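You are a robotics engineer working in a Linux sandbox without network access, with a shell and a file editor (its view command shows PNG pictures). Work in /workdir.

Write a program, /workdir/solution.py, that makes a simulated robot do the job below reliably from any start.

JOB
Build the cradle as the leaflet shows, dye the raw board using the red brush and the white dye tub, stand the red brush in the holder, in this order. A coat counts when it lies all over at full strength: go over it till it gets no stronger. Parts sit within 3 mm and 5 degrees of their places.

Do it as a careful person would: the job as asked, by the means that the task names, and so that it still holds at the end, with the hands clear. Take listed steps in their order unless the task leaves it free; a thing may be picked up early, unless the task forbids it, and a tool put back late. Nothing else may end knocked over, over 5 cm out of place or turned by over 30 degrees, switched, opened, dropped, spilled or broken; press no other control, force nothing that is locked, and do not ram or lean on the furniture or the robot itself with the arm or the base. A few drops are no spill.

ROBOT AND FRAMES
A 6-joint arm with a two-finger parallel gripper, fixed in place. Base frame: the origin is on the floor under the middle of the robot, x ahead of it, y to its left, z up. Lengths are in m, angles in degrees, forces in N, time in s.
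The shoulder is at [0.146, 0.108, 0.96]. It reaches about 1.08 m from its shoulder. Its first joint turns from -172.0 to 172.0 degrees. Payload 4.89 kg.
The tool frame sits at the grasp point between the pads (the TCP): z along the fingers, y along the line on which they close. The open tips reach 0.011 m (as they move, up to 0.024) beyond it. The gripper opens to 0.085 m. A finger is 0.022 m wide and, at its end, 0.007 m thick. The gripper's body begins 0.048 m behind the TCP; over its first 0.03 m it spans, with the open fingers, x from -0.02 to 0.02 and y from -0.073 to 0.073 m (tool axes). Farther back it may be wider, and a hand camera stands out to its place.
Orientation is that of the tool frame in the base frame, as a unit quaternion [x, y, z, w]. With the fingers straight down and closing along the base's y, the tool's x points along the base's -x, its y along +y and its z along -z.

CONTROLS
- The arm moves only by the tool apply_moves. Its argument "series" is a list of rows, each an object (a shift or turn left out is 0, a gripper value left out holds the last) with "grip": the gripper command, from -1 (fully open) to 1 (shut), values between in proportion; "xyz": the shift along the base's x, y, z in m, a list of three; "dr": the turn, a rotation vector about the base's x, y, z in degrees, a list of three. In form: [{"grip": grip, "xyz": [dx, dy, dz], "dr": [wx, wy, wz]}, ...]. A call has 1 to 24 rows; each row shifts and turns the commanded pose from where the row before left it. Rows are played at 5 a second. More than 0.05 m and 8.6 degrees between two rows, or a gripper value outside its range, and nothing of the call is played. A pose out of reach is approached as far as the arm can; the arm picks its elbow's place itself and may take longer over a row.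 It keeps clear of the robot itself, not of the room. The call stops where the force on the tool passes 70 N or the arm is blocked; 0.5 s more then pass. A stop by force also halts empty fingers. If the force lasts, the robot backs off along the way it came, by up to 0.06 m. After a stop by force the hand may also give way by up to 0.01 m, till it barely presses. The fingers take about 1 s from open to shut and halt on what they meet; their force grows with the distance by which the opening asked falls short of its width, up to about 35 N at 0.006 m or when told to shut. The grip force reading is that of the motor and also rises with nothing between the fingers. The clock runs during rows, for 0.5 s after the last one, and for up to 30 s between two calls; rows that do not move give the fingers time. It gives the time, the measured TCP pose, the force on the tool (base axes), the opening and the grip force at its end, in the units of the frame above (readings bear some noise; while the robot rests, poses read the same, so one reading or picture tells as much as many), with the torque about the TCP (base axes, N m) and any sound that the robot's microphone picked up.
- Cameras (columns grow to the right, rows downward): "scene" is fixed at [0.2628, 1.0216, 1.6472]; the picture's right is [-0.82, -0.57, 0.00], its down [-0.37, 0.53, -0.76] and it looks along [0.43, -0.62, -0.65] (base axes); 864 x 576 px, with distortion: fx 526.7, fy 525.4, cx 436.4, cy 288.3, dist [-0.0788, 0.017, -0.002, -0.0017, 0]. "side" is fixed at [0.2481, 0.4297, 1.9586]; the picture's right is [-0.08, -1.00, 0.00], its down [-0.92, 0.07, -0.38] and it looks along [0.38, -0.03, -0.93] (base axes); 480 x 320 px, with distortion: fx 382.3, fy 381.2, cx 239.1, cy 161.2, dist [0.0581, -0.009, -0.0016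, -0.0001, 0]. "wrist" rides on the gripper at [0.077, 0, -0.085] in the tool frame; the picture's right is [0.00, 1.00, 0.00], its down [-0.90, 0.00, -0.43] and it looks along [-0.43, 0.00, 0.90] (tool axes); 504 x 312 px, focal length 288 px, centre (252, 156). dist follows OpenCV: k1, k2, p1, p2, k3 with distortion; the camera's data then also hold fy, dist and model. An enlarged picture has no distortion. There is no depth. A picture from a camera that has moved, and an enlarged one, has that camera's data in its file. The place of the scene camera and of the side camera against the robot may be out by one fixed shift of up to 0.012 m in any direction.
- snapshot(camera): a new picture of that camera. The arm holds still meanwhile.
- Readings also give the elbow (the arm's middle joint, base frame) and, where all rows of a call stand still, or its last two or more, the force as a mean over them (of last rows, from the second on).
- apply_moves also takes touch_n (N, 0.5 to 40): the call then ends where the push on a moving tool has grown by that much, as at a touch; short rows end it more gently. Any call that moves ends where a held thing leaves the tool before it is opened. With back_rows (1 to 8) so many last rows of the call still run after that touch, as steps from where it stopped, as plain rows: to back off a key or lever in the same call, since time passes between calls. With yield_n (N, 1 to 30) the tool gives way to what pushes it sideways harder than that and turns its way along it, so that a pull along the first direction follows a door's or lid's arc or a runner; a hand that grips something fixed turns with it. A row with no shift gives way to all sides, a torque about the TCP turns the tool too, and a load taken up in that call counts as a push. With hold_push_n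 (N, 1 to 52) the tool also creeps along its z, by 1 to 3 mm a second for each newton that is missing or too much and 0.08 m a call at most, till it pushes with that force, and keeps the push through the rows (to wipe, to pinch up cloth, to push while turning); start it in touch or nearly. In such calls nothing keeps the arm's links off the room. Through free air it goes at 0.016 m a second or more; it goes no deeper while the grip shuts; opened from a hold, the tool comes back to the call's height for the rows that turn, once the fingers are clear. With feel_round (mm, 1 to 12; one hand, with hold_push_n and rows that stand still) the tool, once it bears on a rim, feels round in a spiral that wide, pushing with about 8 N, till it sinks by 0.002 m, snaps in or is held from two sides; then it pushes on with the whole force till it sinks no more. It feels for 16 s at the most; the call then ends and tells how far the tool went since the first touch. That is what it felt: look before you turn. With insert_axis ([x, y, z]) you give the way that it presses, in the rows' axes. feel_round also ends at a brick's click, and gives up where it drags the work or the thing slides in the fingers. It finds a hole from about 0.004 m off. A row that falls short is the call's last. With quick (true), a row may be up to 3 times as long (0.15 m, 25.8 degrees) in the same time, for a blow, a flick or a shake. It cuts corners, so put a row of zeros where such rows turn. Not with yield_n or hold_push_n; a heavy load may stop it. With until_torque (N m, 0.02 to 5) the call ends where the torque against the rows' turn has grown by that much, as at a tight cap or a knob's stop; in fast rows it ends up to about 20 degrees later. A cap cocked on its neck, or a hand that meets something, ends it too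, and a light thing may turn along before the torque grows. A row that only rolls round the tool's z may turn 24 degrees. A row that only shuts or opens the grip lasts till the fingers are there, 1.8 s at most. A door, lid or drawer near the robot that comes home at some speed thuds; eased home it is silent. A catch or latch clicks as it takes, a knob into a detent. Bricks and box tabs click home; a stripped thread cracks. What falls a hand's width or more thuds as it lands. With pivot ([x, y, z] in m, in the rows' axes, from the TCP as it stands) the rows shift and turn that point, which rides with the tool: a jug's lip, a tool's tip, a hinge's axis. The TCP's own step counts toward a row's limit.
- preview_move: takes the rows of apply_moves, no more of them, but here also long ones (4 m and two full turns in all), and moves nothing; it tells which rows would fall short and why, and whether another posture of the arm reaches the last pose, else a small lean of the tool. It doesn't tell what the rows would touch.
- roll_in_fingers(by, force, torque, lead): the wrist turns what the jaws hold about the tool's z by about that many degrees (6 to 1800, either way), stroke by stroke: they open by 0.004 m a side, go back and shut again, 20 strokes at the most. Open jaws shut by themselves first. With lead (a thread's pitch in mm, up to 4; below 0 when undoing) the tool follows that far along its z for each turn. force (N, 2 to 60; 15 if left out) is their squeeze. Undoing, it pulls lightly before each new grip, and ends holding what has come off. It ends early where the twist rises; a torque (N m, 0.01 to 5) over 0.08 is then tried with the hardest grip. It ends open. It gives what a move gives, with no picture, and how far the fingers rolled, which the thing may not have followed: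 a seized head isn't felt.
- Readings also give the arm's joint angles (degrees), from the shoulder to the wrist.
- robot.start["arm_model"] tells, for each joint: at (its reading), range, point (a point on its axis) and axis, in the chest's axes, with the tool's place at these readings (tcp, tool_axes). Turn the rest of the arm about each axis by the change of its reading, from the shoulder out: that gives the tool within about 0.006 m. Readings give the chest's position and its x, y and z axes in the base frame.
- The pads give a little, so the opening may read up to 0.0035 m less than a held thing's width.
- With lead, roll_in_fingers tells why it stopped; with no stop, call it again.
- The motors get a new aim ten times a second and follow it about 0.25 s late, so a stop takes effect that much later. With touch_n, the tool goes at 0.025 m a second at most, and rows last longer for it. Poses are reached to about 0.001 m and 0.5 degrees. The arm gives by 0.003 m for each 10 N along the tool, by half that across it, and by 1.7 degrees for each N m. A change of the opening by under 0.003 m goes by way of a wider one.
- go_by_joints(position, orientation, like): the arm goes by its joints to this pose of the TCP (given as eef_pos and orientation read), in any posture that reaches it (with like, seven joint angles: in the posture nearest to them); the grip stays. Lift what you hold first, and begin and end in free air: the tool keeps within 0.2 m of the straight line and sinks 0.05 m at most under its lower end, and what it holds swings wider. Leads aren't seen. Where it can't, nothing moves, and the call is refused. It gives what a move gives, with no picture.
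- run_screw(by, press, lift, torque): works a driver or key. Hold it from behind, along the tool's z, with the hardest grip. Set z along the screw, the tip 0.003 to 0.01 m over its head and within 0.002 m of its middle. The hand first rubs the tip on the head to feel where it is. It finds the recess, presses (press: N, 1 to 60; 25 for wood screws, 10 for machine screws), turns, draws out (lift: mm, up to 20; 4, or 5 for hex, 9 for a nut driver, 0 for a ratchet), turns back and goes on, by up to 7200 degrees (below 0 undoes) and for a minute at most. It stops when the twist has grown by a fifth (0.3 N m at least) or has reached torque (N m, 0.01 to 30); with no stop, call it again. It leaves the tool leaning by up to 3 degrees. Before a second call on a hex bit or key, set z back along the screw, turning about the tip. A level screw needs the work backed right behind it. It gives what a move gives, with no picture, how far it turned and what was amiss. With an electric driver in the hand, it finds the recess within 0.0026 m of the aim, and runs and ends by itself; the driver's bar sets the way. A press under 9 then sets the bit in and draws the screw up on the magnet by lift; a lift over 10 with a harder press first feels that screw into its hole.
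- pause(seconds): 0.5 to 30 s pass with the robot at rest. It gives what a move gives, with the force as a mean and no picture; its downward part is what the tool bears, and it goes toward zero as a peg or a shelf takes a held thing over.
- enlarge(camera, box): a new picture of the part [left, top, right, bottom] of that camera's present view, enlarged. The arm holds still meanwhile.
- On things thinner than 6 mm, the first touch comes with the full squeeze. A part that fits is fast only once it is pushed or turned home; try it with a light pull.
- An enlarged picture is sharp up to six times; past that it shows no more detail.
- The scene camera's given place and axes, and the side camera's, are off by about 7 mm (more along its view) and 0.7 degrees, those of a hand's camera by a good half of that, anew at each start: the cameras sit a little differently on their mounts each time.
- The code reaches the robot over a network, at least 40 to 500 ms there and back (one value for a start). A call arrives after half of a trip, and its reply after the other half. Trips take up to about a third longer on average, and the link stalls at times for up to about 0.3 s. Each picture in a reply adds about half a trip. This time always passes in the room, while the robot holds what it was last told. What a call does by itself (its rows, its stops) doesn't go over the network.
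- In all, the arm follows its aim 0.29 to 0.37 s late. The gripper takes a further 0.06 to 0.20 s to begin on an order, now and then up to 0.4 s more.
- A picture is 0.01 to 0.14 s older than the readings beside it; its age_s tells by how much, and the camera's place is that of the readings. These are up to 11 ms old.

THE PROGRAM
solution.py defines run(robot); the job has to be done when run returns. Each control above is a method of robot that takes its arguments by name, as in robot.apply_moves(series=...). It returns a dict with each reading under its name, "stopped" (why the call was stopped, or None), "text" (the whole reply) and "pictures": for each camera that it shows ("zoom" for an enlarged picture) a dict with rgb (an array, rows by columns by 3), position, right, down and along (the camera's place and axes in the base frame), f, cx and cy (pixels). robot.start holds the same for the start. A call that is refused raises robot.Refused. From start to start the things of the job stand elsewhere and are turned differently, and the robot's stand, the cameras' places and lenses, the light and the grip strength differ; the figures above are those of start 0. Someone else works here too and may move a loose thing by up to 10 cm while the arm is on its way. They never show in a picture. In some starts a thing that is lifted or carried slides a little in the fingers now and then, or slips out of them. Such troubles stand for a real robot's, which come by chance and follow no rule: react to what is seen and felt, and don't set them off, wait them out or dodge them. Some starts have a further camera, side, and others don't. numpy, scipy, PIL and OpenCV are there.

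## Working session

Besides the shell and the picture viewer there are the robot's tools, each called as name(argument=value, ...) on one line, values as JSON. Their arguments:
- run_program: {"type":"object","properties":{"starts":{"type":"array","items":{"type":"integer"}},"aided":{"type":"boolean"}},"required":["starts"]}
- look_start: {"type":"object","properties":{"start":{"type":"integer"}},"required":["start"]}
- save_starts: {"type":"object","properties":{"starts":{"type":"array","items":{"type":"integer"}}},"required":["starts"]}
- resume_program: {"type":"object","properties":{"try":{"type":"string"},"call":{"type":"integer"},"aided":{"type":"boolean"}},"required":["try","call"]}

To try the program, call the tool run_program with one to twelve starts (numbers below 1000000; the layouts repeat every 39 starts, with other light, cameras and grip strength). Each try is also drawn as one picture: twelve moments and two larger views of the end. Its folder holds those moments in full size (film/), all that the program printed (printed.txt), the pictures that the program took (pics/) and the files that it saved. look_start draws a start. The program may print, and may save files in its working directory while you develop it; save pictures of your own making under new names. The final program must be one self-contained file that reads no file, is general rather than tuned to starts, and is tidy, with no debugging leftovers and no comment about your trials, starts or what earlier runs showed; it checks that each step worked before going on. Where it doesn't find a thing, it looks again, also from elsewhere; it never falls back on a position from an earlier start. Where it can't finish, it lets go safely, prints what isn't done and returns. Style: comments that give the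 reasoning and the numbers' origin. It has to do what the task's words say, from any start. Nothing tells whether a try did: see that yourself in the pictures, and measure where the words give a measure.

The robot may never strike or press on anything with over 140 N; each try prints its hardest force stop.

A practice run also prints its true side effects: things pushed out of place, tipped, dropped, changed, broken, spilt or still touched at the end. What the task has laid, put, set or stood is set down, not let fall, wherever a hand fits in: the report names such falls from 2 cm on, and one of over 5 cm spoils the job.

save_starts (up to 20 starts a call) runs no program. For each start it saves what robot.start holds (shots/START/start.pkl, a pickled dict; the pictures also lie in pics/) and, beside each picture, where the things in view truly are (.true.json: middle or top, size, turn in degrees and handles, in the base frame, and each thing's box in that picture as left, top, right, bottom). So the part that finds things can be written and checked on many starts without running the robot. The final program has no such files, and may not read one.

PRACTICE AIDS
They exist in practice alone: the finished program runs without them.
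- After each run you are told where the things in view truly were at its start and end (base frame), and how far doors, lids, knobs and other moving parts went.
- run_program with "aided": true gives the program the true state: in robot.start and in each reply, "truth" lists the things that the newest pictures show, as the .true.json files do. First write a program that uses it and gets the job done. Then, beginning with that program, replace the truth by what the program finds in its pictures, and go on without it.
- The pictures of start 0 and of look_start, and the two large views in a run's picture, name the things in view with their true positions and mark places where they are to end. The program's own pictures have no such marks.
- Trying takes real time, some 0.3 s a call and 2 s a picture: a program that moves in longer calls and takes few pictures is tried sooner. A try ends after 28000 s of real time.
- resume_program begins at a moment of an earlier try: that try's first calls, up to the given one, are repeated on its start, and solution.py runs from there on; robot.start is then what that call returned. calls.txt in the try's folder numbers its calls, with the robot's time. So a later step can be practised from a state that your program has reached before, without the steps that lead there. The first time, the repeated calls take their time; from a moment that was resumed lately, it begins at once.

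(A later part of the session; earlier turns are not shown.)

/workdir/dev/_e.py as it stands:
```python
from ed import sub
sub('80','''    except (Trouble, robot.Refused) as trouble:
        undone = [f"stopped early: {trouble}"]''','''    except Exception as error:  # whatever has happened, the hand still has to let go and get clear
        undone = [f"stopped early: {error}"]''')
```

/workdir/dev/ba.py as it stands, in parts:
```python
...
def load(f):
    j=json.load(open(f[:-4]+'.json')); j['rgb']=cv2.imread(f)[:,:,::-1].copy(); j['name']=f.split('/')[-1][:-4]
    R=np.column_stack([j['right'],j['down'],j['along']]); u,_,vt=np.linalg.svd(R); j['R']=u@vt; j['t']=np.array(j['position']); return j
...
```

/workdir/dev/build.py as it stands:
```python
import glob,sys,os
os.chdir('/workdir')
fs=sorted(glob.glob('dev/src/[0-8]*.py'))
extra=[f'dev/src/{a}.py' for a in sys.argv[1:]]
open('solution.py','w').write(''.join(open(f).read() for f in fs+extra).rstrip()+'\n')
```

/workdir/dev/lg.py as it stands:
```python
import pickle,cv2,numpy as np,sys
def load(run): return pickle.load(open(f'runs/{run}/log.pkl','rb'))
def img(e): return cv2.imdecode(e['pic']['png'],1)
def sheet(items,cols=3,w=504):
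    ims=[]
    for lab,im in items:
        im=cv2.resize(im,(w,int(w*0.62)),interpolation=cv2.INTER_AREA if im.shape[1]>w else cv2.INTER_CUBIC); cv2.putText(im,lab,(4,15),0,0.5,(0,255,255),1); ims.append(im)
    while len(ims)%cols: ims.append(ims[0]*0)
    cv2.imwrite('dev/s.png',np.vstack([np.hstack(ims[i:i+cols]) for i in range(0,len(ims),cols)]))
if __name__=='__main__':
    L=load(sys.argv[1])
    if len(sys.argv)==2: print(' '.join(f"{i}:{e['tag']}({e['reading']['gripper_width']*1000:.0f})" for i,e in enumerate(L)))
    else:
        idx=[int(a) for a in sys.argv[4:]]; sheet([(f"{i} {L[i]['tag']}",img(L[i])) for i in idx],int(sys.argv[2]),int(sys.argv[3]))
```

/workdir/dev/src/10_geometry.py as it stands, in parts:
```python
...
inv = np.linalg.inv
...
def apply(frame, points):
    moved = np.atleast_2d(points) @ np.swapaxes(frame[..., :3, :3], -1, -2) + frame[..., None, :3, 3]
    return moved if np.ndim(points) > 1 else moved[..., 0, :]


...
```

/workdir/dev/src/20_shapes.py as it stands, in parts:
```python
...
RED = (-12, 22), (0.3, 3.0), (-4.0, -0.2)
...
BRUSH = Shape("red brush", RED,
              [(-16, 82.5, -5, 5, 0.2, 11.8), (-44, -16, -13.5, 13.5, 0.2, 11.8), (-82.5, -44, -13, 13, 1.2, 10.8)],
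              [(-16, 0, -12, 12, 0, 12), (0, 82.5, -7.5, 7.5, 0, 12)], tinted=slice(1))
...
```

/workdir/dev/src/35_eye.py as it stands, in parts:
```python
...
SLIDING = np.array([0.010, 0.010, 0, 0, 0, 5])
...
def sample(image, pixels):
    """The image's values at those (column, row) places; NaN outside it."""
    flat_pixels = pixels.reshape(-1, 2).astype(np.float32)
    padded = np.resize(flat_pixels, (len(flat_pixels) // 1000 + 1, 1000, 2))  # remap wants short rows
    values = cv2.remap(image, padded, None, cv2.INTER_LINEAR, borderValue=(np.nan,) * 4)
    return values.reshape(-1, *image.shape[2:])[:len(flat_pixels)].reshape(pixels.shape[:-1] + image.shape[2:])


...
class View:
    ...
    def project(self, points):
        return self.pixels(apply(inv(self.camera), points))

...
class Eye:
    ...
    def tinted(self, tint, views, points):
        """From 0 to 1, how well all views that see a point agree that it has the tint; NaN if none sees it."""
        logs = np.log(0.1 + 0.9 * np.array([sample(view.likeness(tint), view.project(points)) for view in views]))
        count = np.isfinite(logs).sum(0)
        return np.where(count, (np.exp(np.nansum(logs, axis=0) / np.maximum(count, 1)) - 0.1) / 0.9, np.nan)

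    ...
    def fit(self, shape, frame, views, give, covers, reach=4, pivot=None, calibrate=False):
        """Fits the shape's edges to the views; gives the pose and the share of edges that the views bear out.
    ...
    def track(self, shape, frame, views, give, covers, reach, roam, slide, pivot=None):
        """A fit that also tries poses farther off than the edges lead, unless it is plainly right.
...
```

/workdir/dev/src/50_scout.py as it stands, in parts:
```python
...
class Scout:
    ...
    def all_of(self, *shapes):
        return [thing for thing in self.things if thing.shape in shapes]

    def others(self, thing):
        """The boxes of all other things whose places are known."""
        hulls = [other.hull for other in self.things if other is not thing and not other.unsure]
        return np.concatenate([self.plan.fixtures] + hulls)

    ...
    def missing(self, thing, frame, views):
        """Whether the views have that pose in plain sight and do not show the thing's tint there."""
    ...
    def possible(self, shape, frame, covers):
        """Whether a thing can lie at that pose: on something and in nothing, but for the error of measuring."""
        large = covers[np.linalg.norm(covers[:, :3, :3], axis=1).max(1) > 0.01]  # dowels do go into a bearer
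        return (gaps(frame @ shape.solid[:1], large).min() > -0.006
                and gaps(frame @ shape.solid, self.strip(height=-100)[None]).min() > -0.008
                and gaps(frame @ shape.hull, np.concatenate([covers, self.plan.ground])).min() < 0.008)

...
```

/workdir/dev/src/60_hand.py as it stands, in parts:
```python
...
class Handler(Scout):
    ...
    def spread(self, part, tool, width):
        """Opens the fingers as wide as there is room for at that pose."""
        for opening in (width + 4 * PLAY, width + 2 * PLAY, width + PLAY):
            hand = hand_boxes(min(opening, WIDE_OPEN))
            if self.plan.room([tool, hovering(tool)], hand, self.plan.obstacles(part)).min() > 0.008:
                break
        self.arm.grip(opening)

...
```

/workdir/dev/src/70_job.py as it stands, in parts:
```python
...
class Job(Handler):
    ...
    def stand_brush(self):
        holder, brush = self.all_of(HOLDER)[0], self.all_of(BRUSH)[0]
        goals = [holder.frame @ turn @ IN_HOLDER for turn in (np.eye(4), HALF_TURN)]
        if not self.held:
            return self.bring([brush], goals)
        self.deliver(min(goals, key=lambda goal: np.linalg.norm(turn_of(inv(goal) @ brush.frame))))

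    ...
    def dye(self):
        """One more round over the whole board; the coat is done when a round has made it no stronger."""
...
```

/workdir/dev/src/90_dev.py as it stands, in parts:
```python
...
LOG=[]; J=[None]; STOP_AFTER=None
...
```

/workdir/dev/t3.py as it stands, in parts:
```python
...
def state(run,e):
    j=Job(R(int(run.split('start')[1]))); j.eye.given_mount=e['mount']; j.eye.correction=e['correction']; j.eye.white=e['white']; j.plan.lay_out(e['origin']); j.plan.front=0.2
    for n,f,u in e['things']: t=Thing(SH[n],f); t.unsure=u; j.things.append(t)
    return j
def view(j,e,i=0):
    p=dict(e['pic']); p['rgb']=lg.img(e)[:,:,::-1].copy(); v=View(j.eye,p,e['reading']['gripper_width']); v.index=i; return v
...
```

View /workdir/dev/s.png

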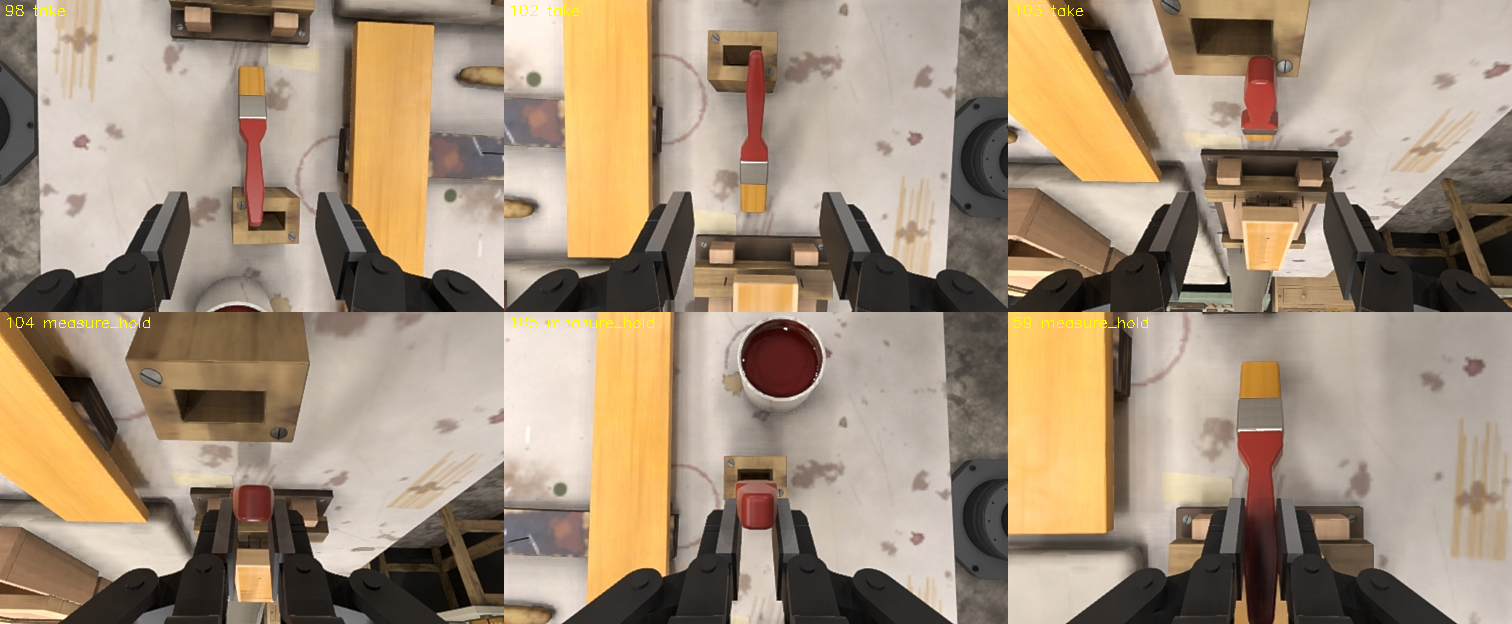

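```bash
cd /workdir; cat dev/t34.py; cat dev/e.sh; ls dev
```

```text
# replay of all hold measurements
import sys,glob; sys.path[:0]=['.','dev']
from t3 import *
import io,contextlib
rows={}; t0=time.time()
for p in sorted(glob.glob('runs/*/log.pkl')):
    run=p.split('/')[1]
    if int(run[:3])<20 or int(run.split('start')[1])%39>24: continue
    L=lg.load(run)
    for i,e in enumerate(L):
        if e['tag']!='measure_hold' or not e['truth']: continue
        j=state(run,e); v=view(j,e); j.arm.reading=e['reading']; tool=j.arm.tool; sh=SH[e['held'][0]]
        k=max(k for k in range(i) if L[k]['tag']=='take') if any(x['tag']=='take' for x in L[:i]) else None
        if k is None: continue
        idx=min((n for n,t in enumerate(L[k]['things']) if t[0]==sh.name),key=lambda n:np.linalg.norm(L[k]['things'][n][1][:2,3]-L[k]['reading']['eef_pos'][:2]))
        j.held=j.things[idx]; j.grasp=e['held'][1]; j.held.frame=tool@inv(j.grasp); j.look=lambda:v
        out=io.StringIO(); S.LOG[:]=[e]
        try:
            with contextlib.redirect_stdout(out): j.measure_hold()
        except Trouble: out.write('TROUBLE')
        rows[run,i]=out.getvalue().strip()
pickle.dump(rows,open(f'dev/holds_{sys.argv[1]}.pkl','wb')); print(len(rows),time.time()-t0)
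#!/bin/bash
# apply an edit script from stdin
cd /workdir/dev; (echo "from ed import sub"; cat) > _e.py; python3 _e.py && cd .. && python3 dev/build.py 90_dev
_e.py
_e_old.py
_rest.py
ba.py
bad23_1.pkl
bad23_2.pkl
bad_brush0.pkl
bad_part0.pkl
base0.py
base1.py
build.py
cache
coat.py
cols.py
dims.py
drop.sh
e.sh
ed.py
f61.npy
holds_new.pkl
holds_new2.pkl
holds_old.pkl
lay.py
lf.py
lg.py
m0.png
m12.png
m18.png
m2.py
m6.png
meas.py
mem.txt
mk.py
mm.sh
mont.py
nails.pkl
o1.txt
o2.txt
pc.py
pl.py
pr.sh
rb.py
rect.py
res.py
s.png
s1.png
s2.png
s23.png
sheet.py
sm.sh
src
src_bak_030
src_bak_041
t1.py
t10.py
t11.py
t12.py
t13.py
t14.py
t15.py
t16.py
t17.py
t18.py
t19.py
t2.py
t20.py
t21.py
t22.py
t23.py
t24.py
t25.py
t26.py
t27.py
t28.py
t29.py
t3.py
t30.py
t31.py
t32.py
t33.py
t34.py
t35.py
t36.py
t4.py
t5.py
t6.pkl
t6.py
t6a.pkl
t6b.pkl
t6s.py
t7.py
t8.py
t9.py
tb.py
tb2.py
tb3.py
tb4.py
tg.py
tl.py
tl2.py
tplan.py
ts.py
ts2.py
tv.py
tv2.py
tv3.py
```

```bash
cd /workdir; cat dev/t3.py; cat > dev/t37.py <<'EOF'
import sys; sys.path[:0]=['.','dev']
from t3 import *
run='046_start433'; L=lg.load(run); e=L[98]
j=state(run,e); v=view(j,e); S.LOG[:]=[e]
b=j.all_of(BRUSH)[0]; covers=j.others(b)
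print(b.frame.round(3))
f,q=j.eye.track(BRUSH,b.frame,[v],SLIDING,covers,6,roam=SLIDING,slide=0.1)
print(f.round(3),q,j.possible(BRUSH,f,covers),j.missing(b,f,[v]))
print(j.eye.fit(BRUSH,b.frame,[v],SLIDING,covers,6)[1], j.eye.tinted(RED,[v],apply(f,BRUSH.core)).round(1))
c=sample(v.colour,v.project(apply(f,BRUSH.core)))-j.eye.white
print(np.degrees(np.arctan2(c[:,1],c[:,0])).round(), np.hypot(c[:,0],c[:,1]).round(1), c[:,2].round(1), j.eye.white)
EOF
python3 dev/t37.py
```

```text
# replay of hunts on look_round triples of a log: every loose thing near the middle is searched as if lost
import sys,time; sys.path[:0]=['.','dev']
import lg,pickle,solution as S
from solution import *
from solution import _truth_of
SH={s.name:s for s in (PLATE,LEAFLET,HOLDER,BRUSH,TUB,BOARD,BEARER,BAR)}
class R:
    def __init__(s,n): s.start=pickle.load(open(f'shots/{n%39}/start.pkl','rb'))
def state(run,e):
    j=Job(R(int(run.split('start')[1]))); j.eye.given_mount=e['mount']; j.eye.correction=e['correction']; j.eye.white=e['white']; j.plan.lay_out(e['origin']); j.plan.front=0.2
    for n,f,u in e['things']: t=Thing(SH[n],f); t.unsure=u; j.things.append(t)
    return j
def view(j,e,i=0):
    p=dict(e['pic']); p['rgb']=lg.img(e)[:,:,::-1].copy(); v=View(j.eye,p,e['reading']['gripper_width']); v.index=i; return v
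if __name__=='__main__':
    run=sys.argv[1]; L=lg.load(run)
    for i in map(int,sys.argv[2:]):
        j=state(run,L[i]); V=[view(j,L[k],k) for k in(i,i+1,i+2)]; T=[x for k in(i,i+1,i+2) for x in L[k]['truth']]
        cam=V[1].camera; c=cam[:3,3]+cam[:3,2]*(0.83-cam[2,3])/cam[2,2]
        lost=[t for t in j.things if t.unsure]
        for t in lost+[t for t in j.all_of(TUB,BRUSH,*PARTS) if not t.unsure and np.linalg.norm(t.centre[:2]-c[:2])<0.16]:
            t0=time.time(); sc,f=j.hunt(t,V,pose(c)@boxes((-200,200,-200,200,-30,130))[0])
            print(run,i,'LOST' if t.unsure else '',t.shape.name,round(float(sc),2),f'{np.linalg.norm(f[:2,3]-c[:2])*1000:.0f}mm '+_truth_of(Thing(t.shape,f),T,0) if f is not None else None,f'{time.time()-t0:.0f}s',flush=True)
            if t.unsure and f is not None and sc>CERTAIN: t.frame,t.unsure=f,False
[[-0.     1.    -0.021  0.916]
 [-0.885  0.01   0.465 -0.045]
 [ 0.465  0.019  0.885  0.837]
 [ 0.     0.     0.     1.   ]]
[[ 0.003  1.    -0.022  0.917]
 [-0.885  0.013  0.465 -0.042]
 [ 0.465  0.019  0.885  0.825]
 [ 0.     0.     0.     1.   ]] 0.6550734186013677 False False
0.6486985959431404 [1. 1. 1. 1. 1. 1. 1. 1. 1. 1. 1. 1. 1. 1. 1. 1. 1. 1. 1. 1. 1. 1. 1. 1.
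 1. 1. 1. 1. 1. 1. 1. 1. 1. 1. 1. 1. 1. 1. 1. 1. 1. 1. 1. 1. 1. 1. 1. 1.
 1. 1. 1. 1. 1. 1. 1. 1. 1. 1. 1. 1.]
[-1. -2.  2.  4. -1. -1.  4. -3. -1. -3.  2.  4.  2. -3.  4.  6.  2. -1.
  2. -4.  3.  3. -3.  5.  4.  0. -3.  4.  4.  6.  2.  3.  2. -3. -3.  5.
  4. -1. -4.  3. -1. -3. -1.  5. -1.  2. -1.  4. -1.  0.  3. -2. -1.  3.
  4.  6.  2. -1.  4. -2.] [0.6 0.5 0.7 0.8 0.6 0.6 0.9 0.5 0.6 0.5 0.7 0.8 0.7 0.5 0.8 0.9 0.7 0.6
 0.7 0.5 0.7 0.9 0.5 0.8 0.8 0.6 0.5 0.9 0.8 0.9 0.7 0.8 0.7 0.5 0.5 0.9
 0.8 0.6 0.5 0.8 0.6 0.5 0.7 0.8 0.6 0.7 0.6 0.8 0.6 0.6 0.7 0.6 0.6 0.8
 0.8 0.9 0.7 0.5 0.8 0.5] [-0.6 -0.5 -0.7 -0.8 -0.6 -0.6 -0.9 -0.5 -0.6 -0.5 -0.7 -0.8 -0.7 -0.5
 -0.8 -0.9 -0.7 -0.6 -0.7 -0.5 -0.7 -0.8 -0.5 -0.8 -0.8 -0.6 -0.5 -0.9
 -0.8 -0.9 -0.7 -0.8 -0.7 -0.5 -0.5 -0.9 -0.8 -0.6 -0.5 -0.8 -0.6 -0.5
 -0.7 -0.8 -0.6 -0.7 -0.6 -0.8 -0.6 -0.7 -0.7 -0.6 -0.6 -0.8 -0.8 -0.9
 -0.7 -0.5 -0.8 -0.5] [0.05918438 0.05634062 5.354099  ]
```

```bash
cd /workdir; ls runs/045_start211; sed -n 1,5p runs/045_start211/calls.txt | cut -c1-200; python3 - <<'EOF'
import sys; sys.path[:0]=['.','dev']
from t3 import *
m=pickle.load(open('shots/0/start.pkl','rb'))['arm_model']; print(m['range'], m['at'])
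for run,ii in (('045_start211',(68,69,70,73,74,75,78,79,80)),):
    L=lg.load(run)
    for i in ii:
        r=L[i]['reading']; print(i,L[i]['tag'],r['eef_pos'],r['joint angles'],r['clock'])
# all joint 5 readings in all logs
import glob
A=[]
for p in sorted(glob.glob('runs/04[0-6]*/log.pkl')):
    for e in pickle.load(open(p,'rb')): A.append(e['reading']['joint angles'])
A=np.array(A); print(A.min(0),A.max(0)); print(np.sort(A[:,5])[:20],np.sort(A[:,5])[-20:])
EOF
```

```text
calls.txt
film
film.png
log.pkl
log.txt
pics
printed.txt
solution.py
1 2.0 s apply_moves
2 4.1 s apply_moves
3 4.3 s snapshot
4 7.5 s apply_moves
5 7.6 s snapshot
[[-170.0, 170.0], [-95.0, 112.0], [0.0, 0.0], [2.0, 164.0], [-66.0, 273.0], [-170.0, 170.0], [-175.0, 175.0]] [-38.49, -9.51, 0.0, 83.88, 74.39, 90.02, -38.49]
68 take [0.7517, -0.1598, 1.0245] [-16.6, 28.5, 0.0, 76.0, 111.4, 111.6, -108.2] 765.3
69 take [0.7573, -0.1799, 0.9739] [-8.8, 38.2, 0.0, 85.6, 137.7, 147.7, -105.8] 768.2
70 nearby [0.7272, -0.3023, 1.0101] [-43.2, 48.1, 0.0, 40.8, 60.8, 64.9, -15.4] 807.0
73 take [0.7584, -0.2399, 1.0254] [-35.5, 39.8, 0.0, 52.3, 78.6, 71.6, 52.7] 826.7
74 take [0.757, -0.1785, 0.9742] [-8.7, 38.2, 0.0, 85.6, 137.3, 147.9, 74.1] 830.9
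75 nearby [0.7279, -0.2996, 1.014] [-43.0, 47.7, 0.0, 41.1, 61.1, 65.1, -14.9] 848.3
78 take [0.7594, -0.2383, 1.0265] [-35.3, 40.0, 0.0, 51.8, 78.3, 71.6, 52.5] 867.7
79 take [0.7555, -0.1805, 0.9738] [-8.9, 38.0, 0.0, 86.5, 139.7, 147.7, 72.4] 871.6
80 measure_hold [0.7574, -0.1806, 0.8876] [-8.8, 45.9, 0.0, 88.5, 150.4, 148.3, 71.4] 896.9
[ -48.1  -17.6    0.     1.2   38.1   29.7 -170.7] [ 51.   71.1   0.  122.  214.6 150.7 171. ]
[29.7 29.9 29.9 29.9 30.  30.3 30.7 30.7 31.3 31.6 31.7 32.  32.6 32.7
 32.7 33.1 34.1 34.9 35.4 35.4] [147.7 147.7 147.9 148.  148.2 148.3 148.8 149.2 149.3 149.6 149.7 149.7
 149.7 149.7 149.7 149.8 149.9 150.1 150.3 150.7]
```

```bash
cd /workdir; cp -r dev/src dev/src_bak_046; dev/e.sh <<'EOF'
sub('40', """            # A slide along the part shows only if the camera sees one of its cross edges.
""", """            # A slide along the part shows only if the camera sees one of its cross edges, and not end-on.
""")
sub('40', """(far < (0.25 if shape is BRUSH else 0.16))).any(1)
""", """(far < (0.25 if shape is BRUSH else 0.16))).any(1)
            in_view &= np.linalg.norm((inv(shape.middle) @ frames @ self.eye.mount)[:, 1:3, 3], axis=1) > 0.05
""")
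sub('50', """        frame, borne = self.eye.track(shape, thing.frame, views, give, covers, 6, roam=give, slide=0.1)
""", """        slide = 0.1 if abs(thing.frame[2, 0]) < 0.2 else 0  # what lies flat may have been pushed along
        frame, borne = self.eye.track(shape, thing.frame, views, give, covers, 6, roam=give, slide=slide)
""")
sub('20', """        self.unsure = False  # it may no longer be where it was last seen
""", """        self.unsure = False  # it may no longer be where it was last seen
        self.fell = False  # it slipped out of the fingers and has not been set down since
""")
sub('60', """        part.frame, self.held = tool @ inv(self.grasp), None
        self.spread(""", """        part.frame, part.fell, self.held = tool @ inv(self.grasp), False, None
        self.spread(""")
sub('70', """            part.frame, part.unsure, self.held = arm.tool @ inv(self.grasp), True, None
""", """            part.frame, part.unsure, part.fell, self.held = arm.tool @ inv(self.grasp), True, True, None
""")
sub('70', """            self.dye()
        else:
""", """            self.dye()
        elif self.all_of(BRUSH)[0].fell:  # it is to be stood in the holder, not to have dropped in
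            self.stand_brush()
        else:
""")
EOF
cat dev/t13.py | head -40; cat dev/t23.py | head -40; cat dev/mm.sh; cat dev/src/96_drop.py
```

```text
# coverage: random resting places of a fallen brush / part
import sys; sys.path[:0]=['.','dev']
from mk import *
kind,seed,count=sys.argv[1],int(sys.argv[2]),int(sys.argv[3]); rng=np.random.default_rng(seed); res=[]; bad=[]
def setup(n):
    j=Mock(n); j.sweep=lambda *a:None; j.look_at=lambda *a:None; j.survey(); return j
for k in range(count):
    n=int(rng.integers(25)); j=setup(n); O=j.plan.origin; tub,holder=j.all_of(TUB)[0],j.all_of(HOLDER)[0]
    parts=[p for sh in (BEARER,BAR,BOARD) for p in j.all_of(sh)]
    done=5 if kind=='brush' else int(rng.integers(5))
    if kind!='brush':
        if rng.random()<.5: parts[:2]=parts[1::-1]
        if rng.random()<.5: parts[2:4]=parts[3:1:-1]
    for p,(sh,seat) in zip(parts[:done],SEATS): p.frame=O@seat
    t=j.all_of(BRUSH)[0] if kind=='brush' else parts[done]; home=t.frame; mode=''
    goals=[holder.frame@u@IN_HOLDER for u in(np.eye(4),HALF_TURN)] if kind=='brush' else j.goals(*SEATS[done])
    for _ in range(5000):
        if kind=='brush':
            P=[holder.place,tub.place,O[:3,3]]; a,b=rng.choice(3,2,replace=False); s=rng.random(); p=P[a]*s+P[b]*(1-s); yaw=rng.uniform(0,360)
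            if k%5==0: mode='tub'; f=flat(tub.place,yaw)@pose((-0.034,0,0.035),(0,-20,0))@pose(np.negative(TIP)); break
            f=flat(np.append(p[:2]+rng.normal(size=2)*0.025,0.8),yaw)@pose((0.07,0,0))
        else:
            s=rng.random()**2; f=flat(np.append((home[:2,3]*(1-s)+goals[0][:2,3]*s)+rng.normal(size=2)*0.012,0.8),yaw_of(home)+rng.normal()*8)
        obst=np.concatenate([j.plan.obstacles(t)[2:],j.plan.ground[1:]])
        if gaps(f@t.shape.hull,obst).min()>0 and apply(inv(O),f[:3,3])[1]<0.19: break
    t.frame=f; t0=time.time(); W=j.plan.ways_to_take(t,f); g=min((j.plan.best_for(t,W,[G]) for G in goals),key=lambda g:g.cost); r='direct'
    if g.cost>7 and W:
        g2,s=j.plan.by_way_of(t,W,goals)
        if g2.cost+1<g.cost: g,r=g2,'staged'
    if g.frame is None: r='NOGRASP' if not W else 'NOSPOT'; bad.append((n,done,t.shape.name,f,[(x.shape.name,x.frame) for x in j.things],O,j.things.index(t)))
    res.append(r)
    if r.isupper() or time.time()-t0>15: print(n,t.shape.name,mode,r,(apply(inv(O),f[:3,3])*1000).round(),round(yaw_of(inv(O)@f)),f'c{g.cost:.1f} {time.time()-t0:.0f}s',flush=True)
import collections; print(kind,collections.Counter(res)); pickle.dump(bad,open(f'dev/bad_{kind}{seed}.pkl','wb'))
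# coverage: brush toppled round the tub / holder / plate; how deep is the best grasp, and does a slide help?
import sys; sys.path[:0]=['.','dev']
from mk import *
import collections
seed,count=int(sys.argv[1]),int(sys.argv[2]); rng=np.random.default_rng(seed); res=[]; bad=[]
def setup(n):
    j=Mock(n); j.sweep=lambda *a:None; j.look_at=lambda *a:None; j.survey()
    for p,(sh,seat) in zip([p for sh in (BEARER,BAR,BOARD) for p in j.all_of(sh)],SEATS): p.frame=j.plan.origin@seat
    return j
def judge(j,f):
    t=j.all_of(BRUSH)[0]; holder=j.all_of(HOLDER)[0]; goals=[holder.frame@u@IN_HOLDER for u in(np.eye(4),HALF_TURN)]
    t.frame=f; W=j.plan.ways_to_take(t,f); g=min((j.plan.best_for(t,W,[G]) for G in goals),key=lambda g:g.cost); r='direct'
    if g.cost>7 and W:
        g2,s=j.plan.by_way_of(t,W,goals)
        if g2.cost+1<g.cost: g,r=g2,'staged'
    if g.frame is None:
        try: j.plan.way_to_slide(t); return 'slide',g
        except NoWay: return 'NONE' if not W else 'NOSPOT',g
    low=lowest(f@g.frame@hand_boxes(g.width))-j.plan.bench
    return (r if low<0.0045 else 'SHALLOW'),g
if __name__=='__main__':
  for k in range(count):
    n=int(rng.integers(25)); j=setup(n); O=j.plan.origin; tub,holder=j.all_of(TUB)[0],j.all_of(HOLDER)[0]; t=j.all_of(BRUSH)[0]
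    obst=np.concatenate([j.plan.obstacles(t)[1:],j.plan.ground[1:]])
    for _ in range(5000):
        p=tub.place if k%2 else tub.place+(O[:3,3]-tub.place)*rng.random()*1.2
        f=flat(np.append(p[:2]+rng.normal(size=2)*0.05,0.8),rng.uniform(0,360))@pose((0.04,0,0))
        if gaps(f@t.shape.hull,obst).min()>0 and apply(inv(O),f[:3,3])[1]<0.17: break
    t0=time.time(); r,g=judge(j,f); res.append(r)
    if r.isupper() or r=='slide': bad.append((n,f)); print(n,r,(apply(inv(O),f[:3,3])*1000).round(),round(yaw_of(inv(O)@f)),'tub',(apply(inv(O),tub.place)[:2]*1000).round(),f'c{g.cost:.1f} w{g.width} roll {g.roll} {time.time()-t0:.0f}s',flush=True)
  print(collections.Counter(res)); pickle.dump(bad,open(f'dev/bad23_{seed}.pkl','wb'))
#!/bin/bash
cd /workdir; export OMP_NUM_THREADS=1
timeout 560 python3 -W ignore dev/mk.py $1 0 1 2 3 4 5 6 7 8 9 10 11 > dev/o1.txt 2>&1 &
timeout 560 python3 -W ignore dev/mk.py $1 12 13 14 15 16 17 18 19 20 21 22 23 24 > dev/o2.txt 2>&1; wait; cat dev/o1.txt dev/o2.txt | sed 's/earer //g; s/l bar //g; s/board //; s/brush //; s/ r0//g'
# test: things are let go of in mid-carry, to practise recovery
LIMIT[0]=1500
MODE=__MODE__
_D=dict(n=0,rng=None,last=-99)
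_follow=Arm.follow; _travel=Scout.travel
def _drop_travel(self,end):
    if _D['rng'] is None: _D['rng']=np.random.default_rng(int(self.arm.robot.start['pictures']['wrist']['rgb'].sum())+__SEED__)
    rng=_D['rng']; h=self.held
    if h and _D['n']<MODE['most'] and rng.random()<MODE['brush' if h.shape is BRUSH else 'part'] and self.arm.reading['clock']<MODE.get('until',1100):
        load=(inv(self.grasp)@h.shape.middle)[:3,3]; path=self.plan.route(end,self.moving(),self.plan.obstacles(h),load); arm=self.arm
        if np.linalg.norm(end[:3,3]-arm.tool[:3,3])>0.06:
            _D['n']+=1; k=int(rng.integers(1,len(path))); 
            if k>6: arm.follow(path[:k-5]); path=path[k-5:k]
            else: path=path[:k]
            st=[arm.tool]+arm.line(arm.tool,path[0],0.048)+list(path[1:])
            rows=[{"xyz":(b[:3,3]-a[:3,3]).tolist(),"dr":turn_of(b@inv(a)).tolist()} for a,b in zip(st,st[1:])]
            rows[-1]['grip']=float(np.clip(1-2*(arm.opening+0.012)/WIDE_OPEN,-1,1)); arm.last=arm.tool
            arm.reading=arm.robot.apply_moves(series=rows+[{},{}]); F=arm.tool@inv(self.grasp)
            print('DROP',h.shape.name,(apply(inv(self.plan.origin),(F@h.shape.middle)[:3,3])*1000).round(),'t',arm.reading['clock'])
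            arm.reading=arm.robot.apply_moves(series=[{'grip':1.0}]); arm.reading=arm.robot.pause(seconds=1)
            if arm.opening<arm.holding-0.006:
                arm.holding=0; raise Lost('it slipped out of the fingers')
            print('   caught again',arm.opening)
    return _travel(self,end)
Scout.travel=_drop_travel
if MODE.get('nodye'): Job.dye=lambda s:setattr(s,'coated',True)
if MODE.get('quick'):
    def _quick_paint(self,board,lane):
        self.travel(self.upright_at(apply(board.frame,(0,lane,BOARD.size[2]+0.02)))@self.grasp); self.measure_hold()
    Job.paint=_quick_paint; DYED=-1; NO_STRONGER=9
    _dye=Job.dye
    def _more(self):
        _dye(self); self.coated=_D['n']>=MODE['most'] or len(self.shades)>3
    Job.dye=_more
```

```bash
cd /workdir; python3 dev/build.py; sed -n 1,60p dev/mk.py | cut -c1-180
```

```text
# kinematic mock: the planner and the job's logic on true layouts, with perfect seeing
import sys,pickle,json,glob,time,traceback; sys.path[:0]=['.','dev']
import solution as S
from solution import *
class Rob:
    class Refused(Exception): pass
    def __init__(s,n):
        s.start=pickle.load(open(f'shots/{n}/start.pkl','rb')); s.r={k:s.start[k] for k in('eef_pos','orientation','gripper_width','ft_force')}; s.r['stopped']=None; s.r['text']=''
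    def apply_moves(s,series,**k):
        assert 1<=len(series)<=24; p=np.array(s.r['eef_pos']); R=Rotation.from_quat(s.r['orientation']); s.r=dict(s.r); s.calls+=1; j=s.j
        for row in series:
            assert np.linalg.norm(row.get('xyz',0))<=0.05 and np.linalg.norm(row.get('dr',0))<=8.6
            p=p+row.get('xyz',0); R=Rotation.from_rotvec(row.get('dr',[0,0,0]),degrees=True)*R
            if 'grip' in row: s.r['gripper_width']=max((1-row['grip'])*0.0425,s.w if row['grip']==1 else 0)
            T=pose(p,R.as_rotvec(degrees=True)); assert j.arm.spare_reach(T)[0]>-0.002,'reach'
            if j.held:
                c=(T@inv(j.grasp)@j.held.shape.middle)[:3,3]; s.edge=min(s.edge,j.plan.front-apply(inv(j.plan.origin),c)[1])
                if j.held.shape is not BRUSH:
                    s.h1=max(getattr(s,'h1',0),lowest(T@inv(j.grasp)@j.held.shape.hull)-0.8); s.high=max(s.high,s.h1); s.overtub+=np.linalg.norm(row.get('xyz',0))*(np.linalg.norm(c
        s.r['eef_pos']=p; s.r['orientation']=R.as_quat(); s.r['clock']+=len(series)*0.2+0.8; return s.r
    def pause(s,seconds): return s.r
def truth(n):
    T={}
    for f in glob.glob(f'shots/{n}/pics/*.true.json'):
        for x in json.load(open(f))['things']:
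            if 'centre' in x: T[x['name'],tuple(x['centre'])]=x
    return list(T.values())
def desc(g,F):
    T=F@g.frame; return f"c{g.cost:.1f} r{g.roll} t{np.degrees(np.arccos(-T[2,2])):.0f}"
class Mock(Job):
    def __init__(s,n,leaf=(361,37),say=False):
        r=Rob(n); super().__init__(r); s.eye.fit=lambda sh,f,*a,**k:(f,1); r.j=s; s.r=r; s.n=n; s.leaf=leaf; s.out=[]; s.say=say
    def survey(s):
        T=truth(s.n); h=[x for x in T if 'brush' in x['name']][0]['centre']; O=flat((h[0]-0.0228,h[1]+0.305,0.8),90)
        s.things+=[Thing(PLATE,O),Thing(LEAFLET,O@flat((s.leaf[0]*MM,s.leaf[1]*MM,0),180)@PROPPED),Thing(HOLDER,flat((h[0],h[1],0.8),0)),Thing(BRUSH,flat((h[0],h[1],0.8),0)@IN_HOLD
        for x in T:
            for k,sh,dy in (('bearer',BEARER,0),('bar',BAR,90),('board',BOARD,0),('tub',TUB,0)):
                if x['name'].endswith(k): s.things.append(Thing(sh,flat((*x['centre'][:2],0.8),x['yaw']+dy)))
        s.plan.lay_out(O); s.plan.front=0.205; s.sweep(*SWEEPS[0])
        for yaw,tilt in ((90,(25,0)),(90,(0,0)),(0,(0,-20)),(-90,(0,0)),(-90,(-25,0))): s.look_at(O[:3,3],0.32,yaw,tilt)
    def look(s):
        if s.held: s.held.frame=s.arm.tool@inv(s.grasp)
    def confirm(s,t,*a): t.unsure=False; return t.frame
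    def orient(s,shape,frame,*a): return frame,0
    def measure_hold(s,**k): s.look()
    def find_again(s,t): s.look_round(t.place,0.32); t.unsure=False
    def take(s,p,g):
        s.r.w=g.width; s.out.append(p.shape.name[-5:]+' '+desc(g,p.frame)); super().take(p,g)
    def press_home(s,goal):
        s.out[-1]+=f' h{getattr(s.r,"h1",0)*1000:.0f}'; s.r.h1=0
        s.arm.straight(goal@s.grasp); return 0
    def paint(s,board,lane):
        tool=lambda x,h:s.upright_at(apply(board.frame,(x,lane,BOARD.size[2]+h)))@s.grasp
        s.travel(tool(0,0.02))
    def measure_coat(s,board):
        class Stop(Exception): pass
        def mh(): raise Stop
        s.measure_hold=mh
        try: super().measure_coat(board)
        except Stop: pass
```

```bash
cd /workdir; sed -n 60,90p dev/mk.py | cut -c1-220; time dev/mm.sh 361,37
```

```text
        except Stop: pass
        del s.measure_hold
        if not s.shades: s.out.append(str((apply(inv(s.plan.origin)@s.arm.tool@inv(s.grasp),TIP)*1000).round()))
        return np.full(16,0.5*bool(s.shades))
    def recover(s,*a):
        s.bad=getattr(s,'bad',0)+1
        if s.bad>2: raise RuntimeError('stuck')
        super().recover(*a)
def go(j):
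    t=time.time()
    try: res=j.work(); j.withdraw()
    except Exception as e: res=repr(e)+(traceback.format_exc() if not isinstance(e,(RuntimeError,Trouble)) else '')
    r=j.r; print(j.n,j.leaf,res or 'ok','|'.join(j.out),f"edge {r.edge*1000:.0f} high {r.high*1000:.0f} tub {r.overtub*1000:.0f} t{r.r['clock']:.0f} cpu {time.time()-t:.0f}",flush=True)
if __name__=='__main__':
    leaf=eval(sys.argv[1])
    for n in (map(int,sys.argv[2:]) if sys.argv[2:] else range(25)): go(Mock(n,leaf))
0 (361, 37) ok c0.6 t15 h111|c1.6 t15 h31|c4.5 t40 h52|c0.8 t0 h52|c0.5 t0 h78|c0.3 t25|[ 0. 30. 92.] h56 edge 23 high 111 tub 0 t361 cpu 15
1 (361, 37) ok c0.6 t15 h41|c0.6 t15 h31|c3.2 t40 h92|c1.3 t25 h52|c0.5 t0 h78|c0.3 t25|[-0. 30. 92.] h56 edge 52 high 92 tub 0 t349 cpu 17
2 (361, 37) ok c0.6 t15 h41|c1.7 t0 h31|c3.3 t40 h52|c1.0 t0 h52|c0.5 t0 h78|c0.3 t25|[-0. 30. 92.] h56 edge 55 high 78 tub 0 t369 cpu 13
3 (361, 37) ok c0.6 t15 h41|c0.6 t15 h31|c3.2 t40 h122|c0.8 t0 h77|c0.5 t0 h78|c0.3 t25|[-0. 30. 92.] h56 edge 43 high 122 tub 66 t366 cpu 18
4 (361, 37) ok c0.8 t25 h41|c3.3 r5 t0 h40|c3.1 t40 h52|c0.7 t0 h70|c0.5 t0 h78|c0.3 t25|[-0. 30. 92.] h56 edge 53 high 78 tub 0 t386 cpu 13
5 (361, 37) ok c0.6 t15 h41|c0.6 t15 h31|c3.7 t30 h52|c0.9 t0 h52|c0.5 t0 h78|c0.3 t25|[-0. 30. 92.] h56 edge 49 high 78 tub 0 t368 cpu 15
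6 (361, 37) ok c0.6 t15 h41|c0.6 t15 h31|c4.4 t0 h70|c3.5 t30 h52|c1.0 tnan h52|c0.5 t0 h78|c0.3 t25|[-0. 30. 92.] h56 edge 52 high 78 tub 0 t396 cpu 21
7 (361, 37) ok c0.8 t25 h111|c0.6 t10 h31|c3.4 t35 h52|c0.8 t0 h52|c0.5 t0 h78|c0.3 t25|[-0. 30. 92.] h56 edge 36 high 111 tub 0 t383 cpu 13
8 (361, 37) ok c0.6 t15 h41|c0.6 t15 h31|c3.7 t30 h52|c0.8 t0 h52|c0.5 t0 h78|c0.3 t25|[-0. 30. 92.] h56 edge 47 high 78 tub 0 t353 cpu 14
9 (361, 37) ok c1.9 t15 h41|c0.6 t15 h31|c3.2 t40 h52|c0.7 t0 h52|c0.5 t0 h78|c0.3 t25|[-0. 30. 92.] h56 edge 46 high 78 tub 0 t359 cpu 14
10 (361, 37) ok c0.6 t10 h111|c0.6 t10 h31|c3.7 t30 h52|c0.8 t0 h52|c0.5 t0 h78|c0.3 t25|[-0. 30. 92.] h56 edge 43 high 111 tub 0 t353 cpu 15
11 (361, 37) ok c0.6 t15 h41|c4.1 r5 t15 h40|c3.1 t40 h52|c0.9 t0 h52|c0.5 t0 h78|c0.3 t25|[ 0. 30. 92.] h56 edge 56 high 78 tub 0 t377 cpu 12
12 (361, 37) ok c0.8 t25 h151|c1.1 t5 h81|c3.1 t40 h77|c0.8 t0 h52|c0.6 t10 h78|c0.3 t25|[-0. 30. 92.] h56 edge 47 high 151 tub 0 t364 cpu 14
13 (361, 37) ok c0.9 t10 h111|c0.6 t10 h31|c3.8 t30 h52|c0.8 t0 h42|c0.5 t0 h78|c0.3 t25|[-0. 30. 92.] h56 edge 44 high 111 tub 0 t372 cpu 15
14 (361, 37) ok c0.6 t15 h41|c0.6 t15 h31|c3.2 t40 h52|c0.8 t0 h52|c0.5 t0 h78|c0.3 t25|[ 0. 30. 92.] h56 edge 50 high 78 tub 0 t366 cpu 14
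15 (361, 37) ok c0.7 t15 h41|c0.6 t15 h31|c3.2 t40 h62|c5.8 r5 t15 h51|c0.5 t0 h78|c0.3 t25|[-0. 30. 92.] h56 edge 52 high 78 tub 0 t368 cpu 15
16 (361, 37) ok c0.6 t15 h111|c0.6 t15 h31|c3.8 t30 h52|c0.7 t0 h52|c0.6 t0 h78|c0.3 t25|[ 0. 30. 92.] h56 edge 42 high 111 tub 0 t385 cpu 14
17 (361, 37) ok c0.6 t10 h111|c2.6 r5 t10 h31|c3.0 t40 h77|c0.7 t0 h52|c0.5 t0 h78|c0.3 t25|[ 0. 30. 92.] h56 edge 46 high 111 tub 0 t368 cpu 15
18 (361, 37) ok c2.7 t10 h111|c0.6 t10 h31|c3.7 t30 h52|c0.6 t0 h77|c0.5 t0 h78|c0.3 t25|[-0. 30. 92.] h56 edge 42 high 111 tub 0 t360 cpu 15
19 (361, 37) ok c1.0 t30 h41|c0.6 t10 h31|c3.1 t40 h52|c0.7 t0 h52|c0.5 t0 h78|c0.3 t25|[-0. 30. 92.] h56 edge 24 high 78 tub 0 t348 cpu 13
20 (361, 37) ok c0.6 t15 h111|c2.3 r5 t15 h31|c3.2 t40 h52|c0.8 t0 h52|c0.5 t0 h78|c0.3 t25|[-0. 30. 92.] h56 edge 43 high 111 tub 0 t348 cpu 16
21 (361, 37) ok c3.2 t15 h51|c0.6 t15 h31|c3.2 t40 h62|c0.9 t0 h52|c0.5 t0 h78|c0.3 t25|[ 0. 30. 92.] h56 edge 63 high 78 tub 0 t361 cpu 14
22 (361, 37) ok c0.6 t15 h41|c0.6 t15 h31|c3.2 t40 h52|c0.9 t0 h52|c0.5 t0 h78|c0.3 t25|[-0. 30. 92.] h56 edge 51 high 78 tub 0 t370 cpu 13
23 (361, 37) ok c2.0 t30 h41|c1.6 t20 h31|c3.0 t40 h52|c0.8 t0 h77|c0.6 t10 h78|c0.3 t30|[-0. 30. 92.] h56 edge 44 high 78 tub 0 t376 cpu 11
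24 (361, 37) ok c0.6 t10 h41|c2.3 r5 t10 h31|c3.2 t40 h77|c0.8 t0 h52|c0.5 t0 h78|c0.3 t25|[-0. 30. 92.] h56 edge 52 high 78 tub 0 t388 cpu 14
real	3m3.501s
user	5m33.264s
sys	0m19.538s
```

```bash
cd /workdir; cat dev/drop.sh; dev/drop.sh "dict(most=2,part=0,brush=0.3,quick=1)" 47; grep -n "^MODE" solution.py
```

```text
#!/bin/bash
cd /workdir; python3 dev/build.py 90_dev 96_drop; sed -i "s/__MODE__/$1/; s/__SEED__/${2:-0}/" solution.py; python3 -c "import solution"
1843:MODE=dict(most=2,part=0,brush=0.3,quick=1)
```

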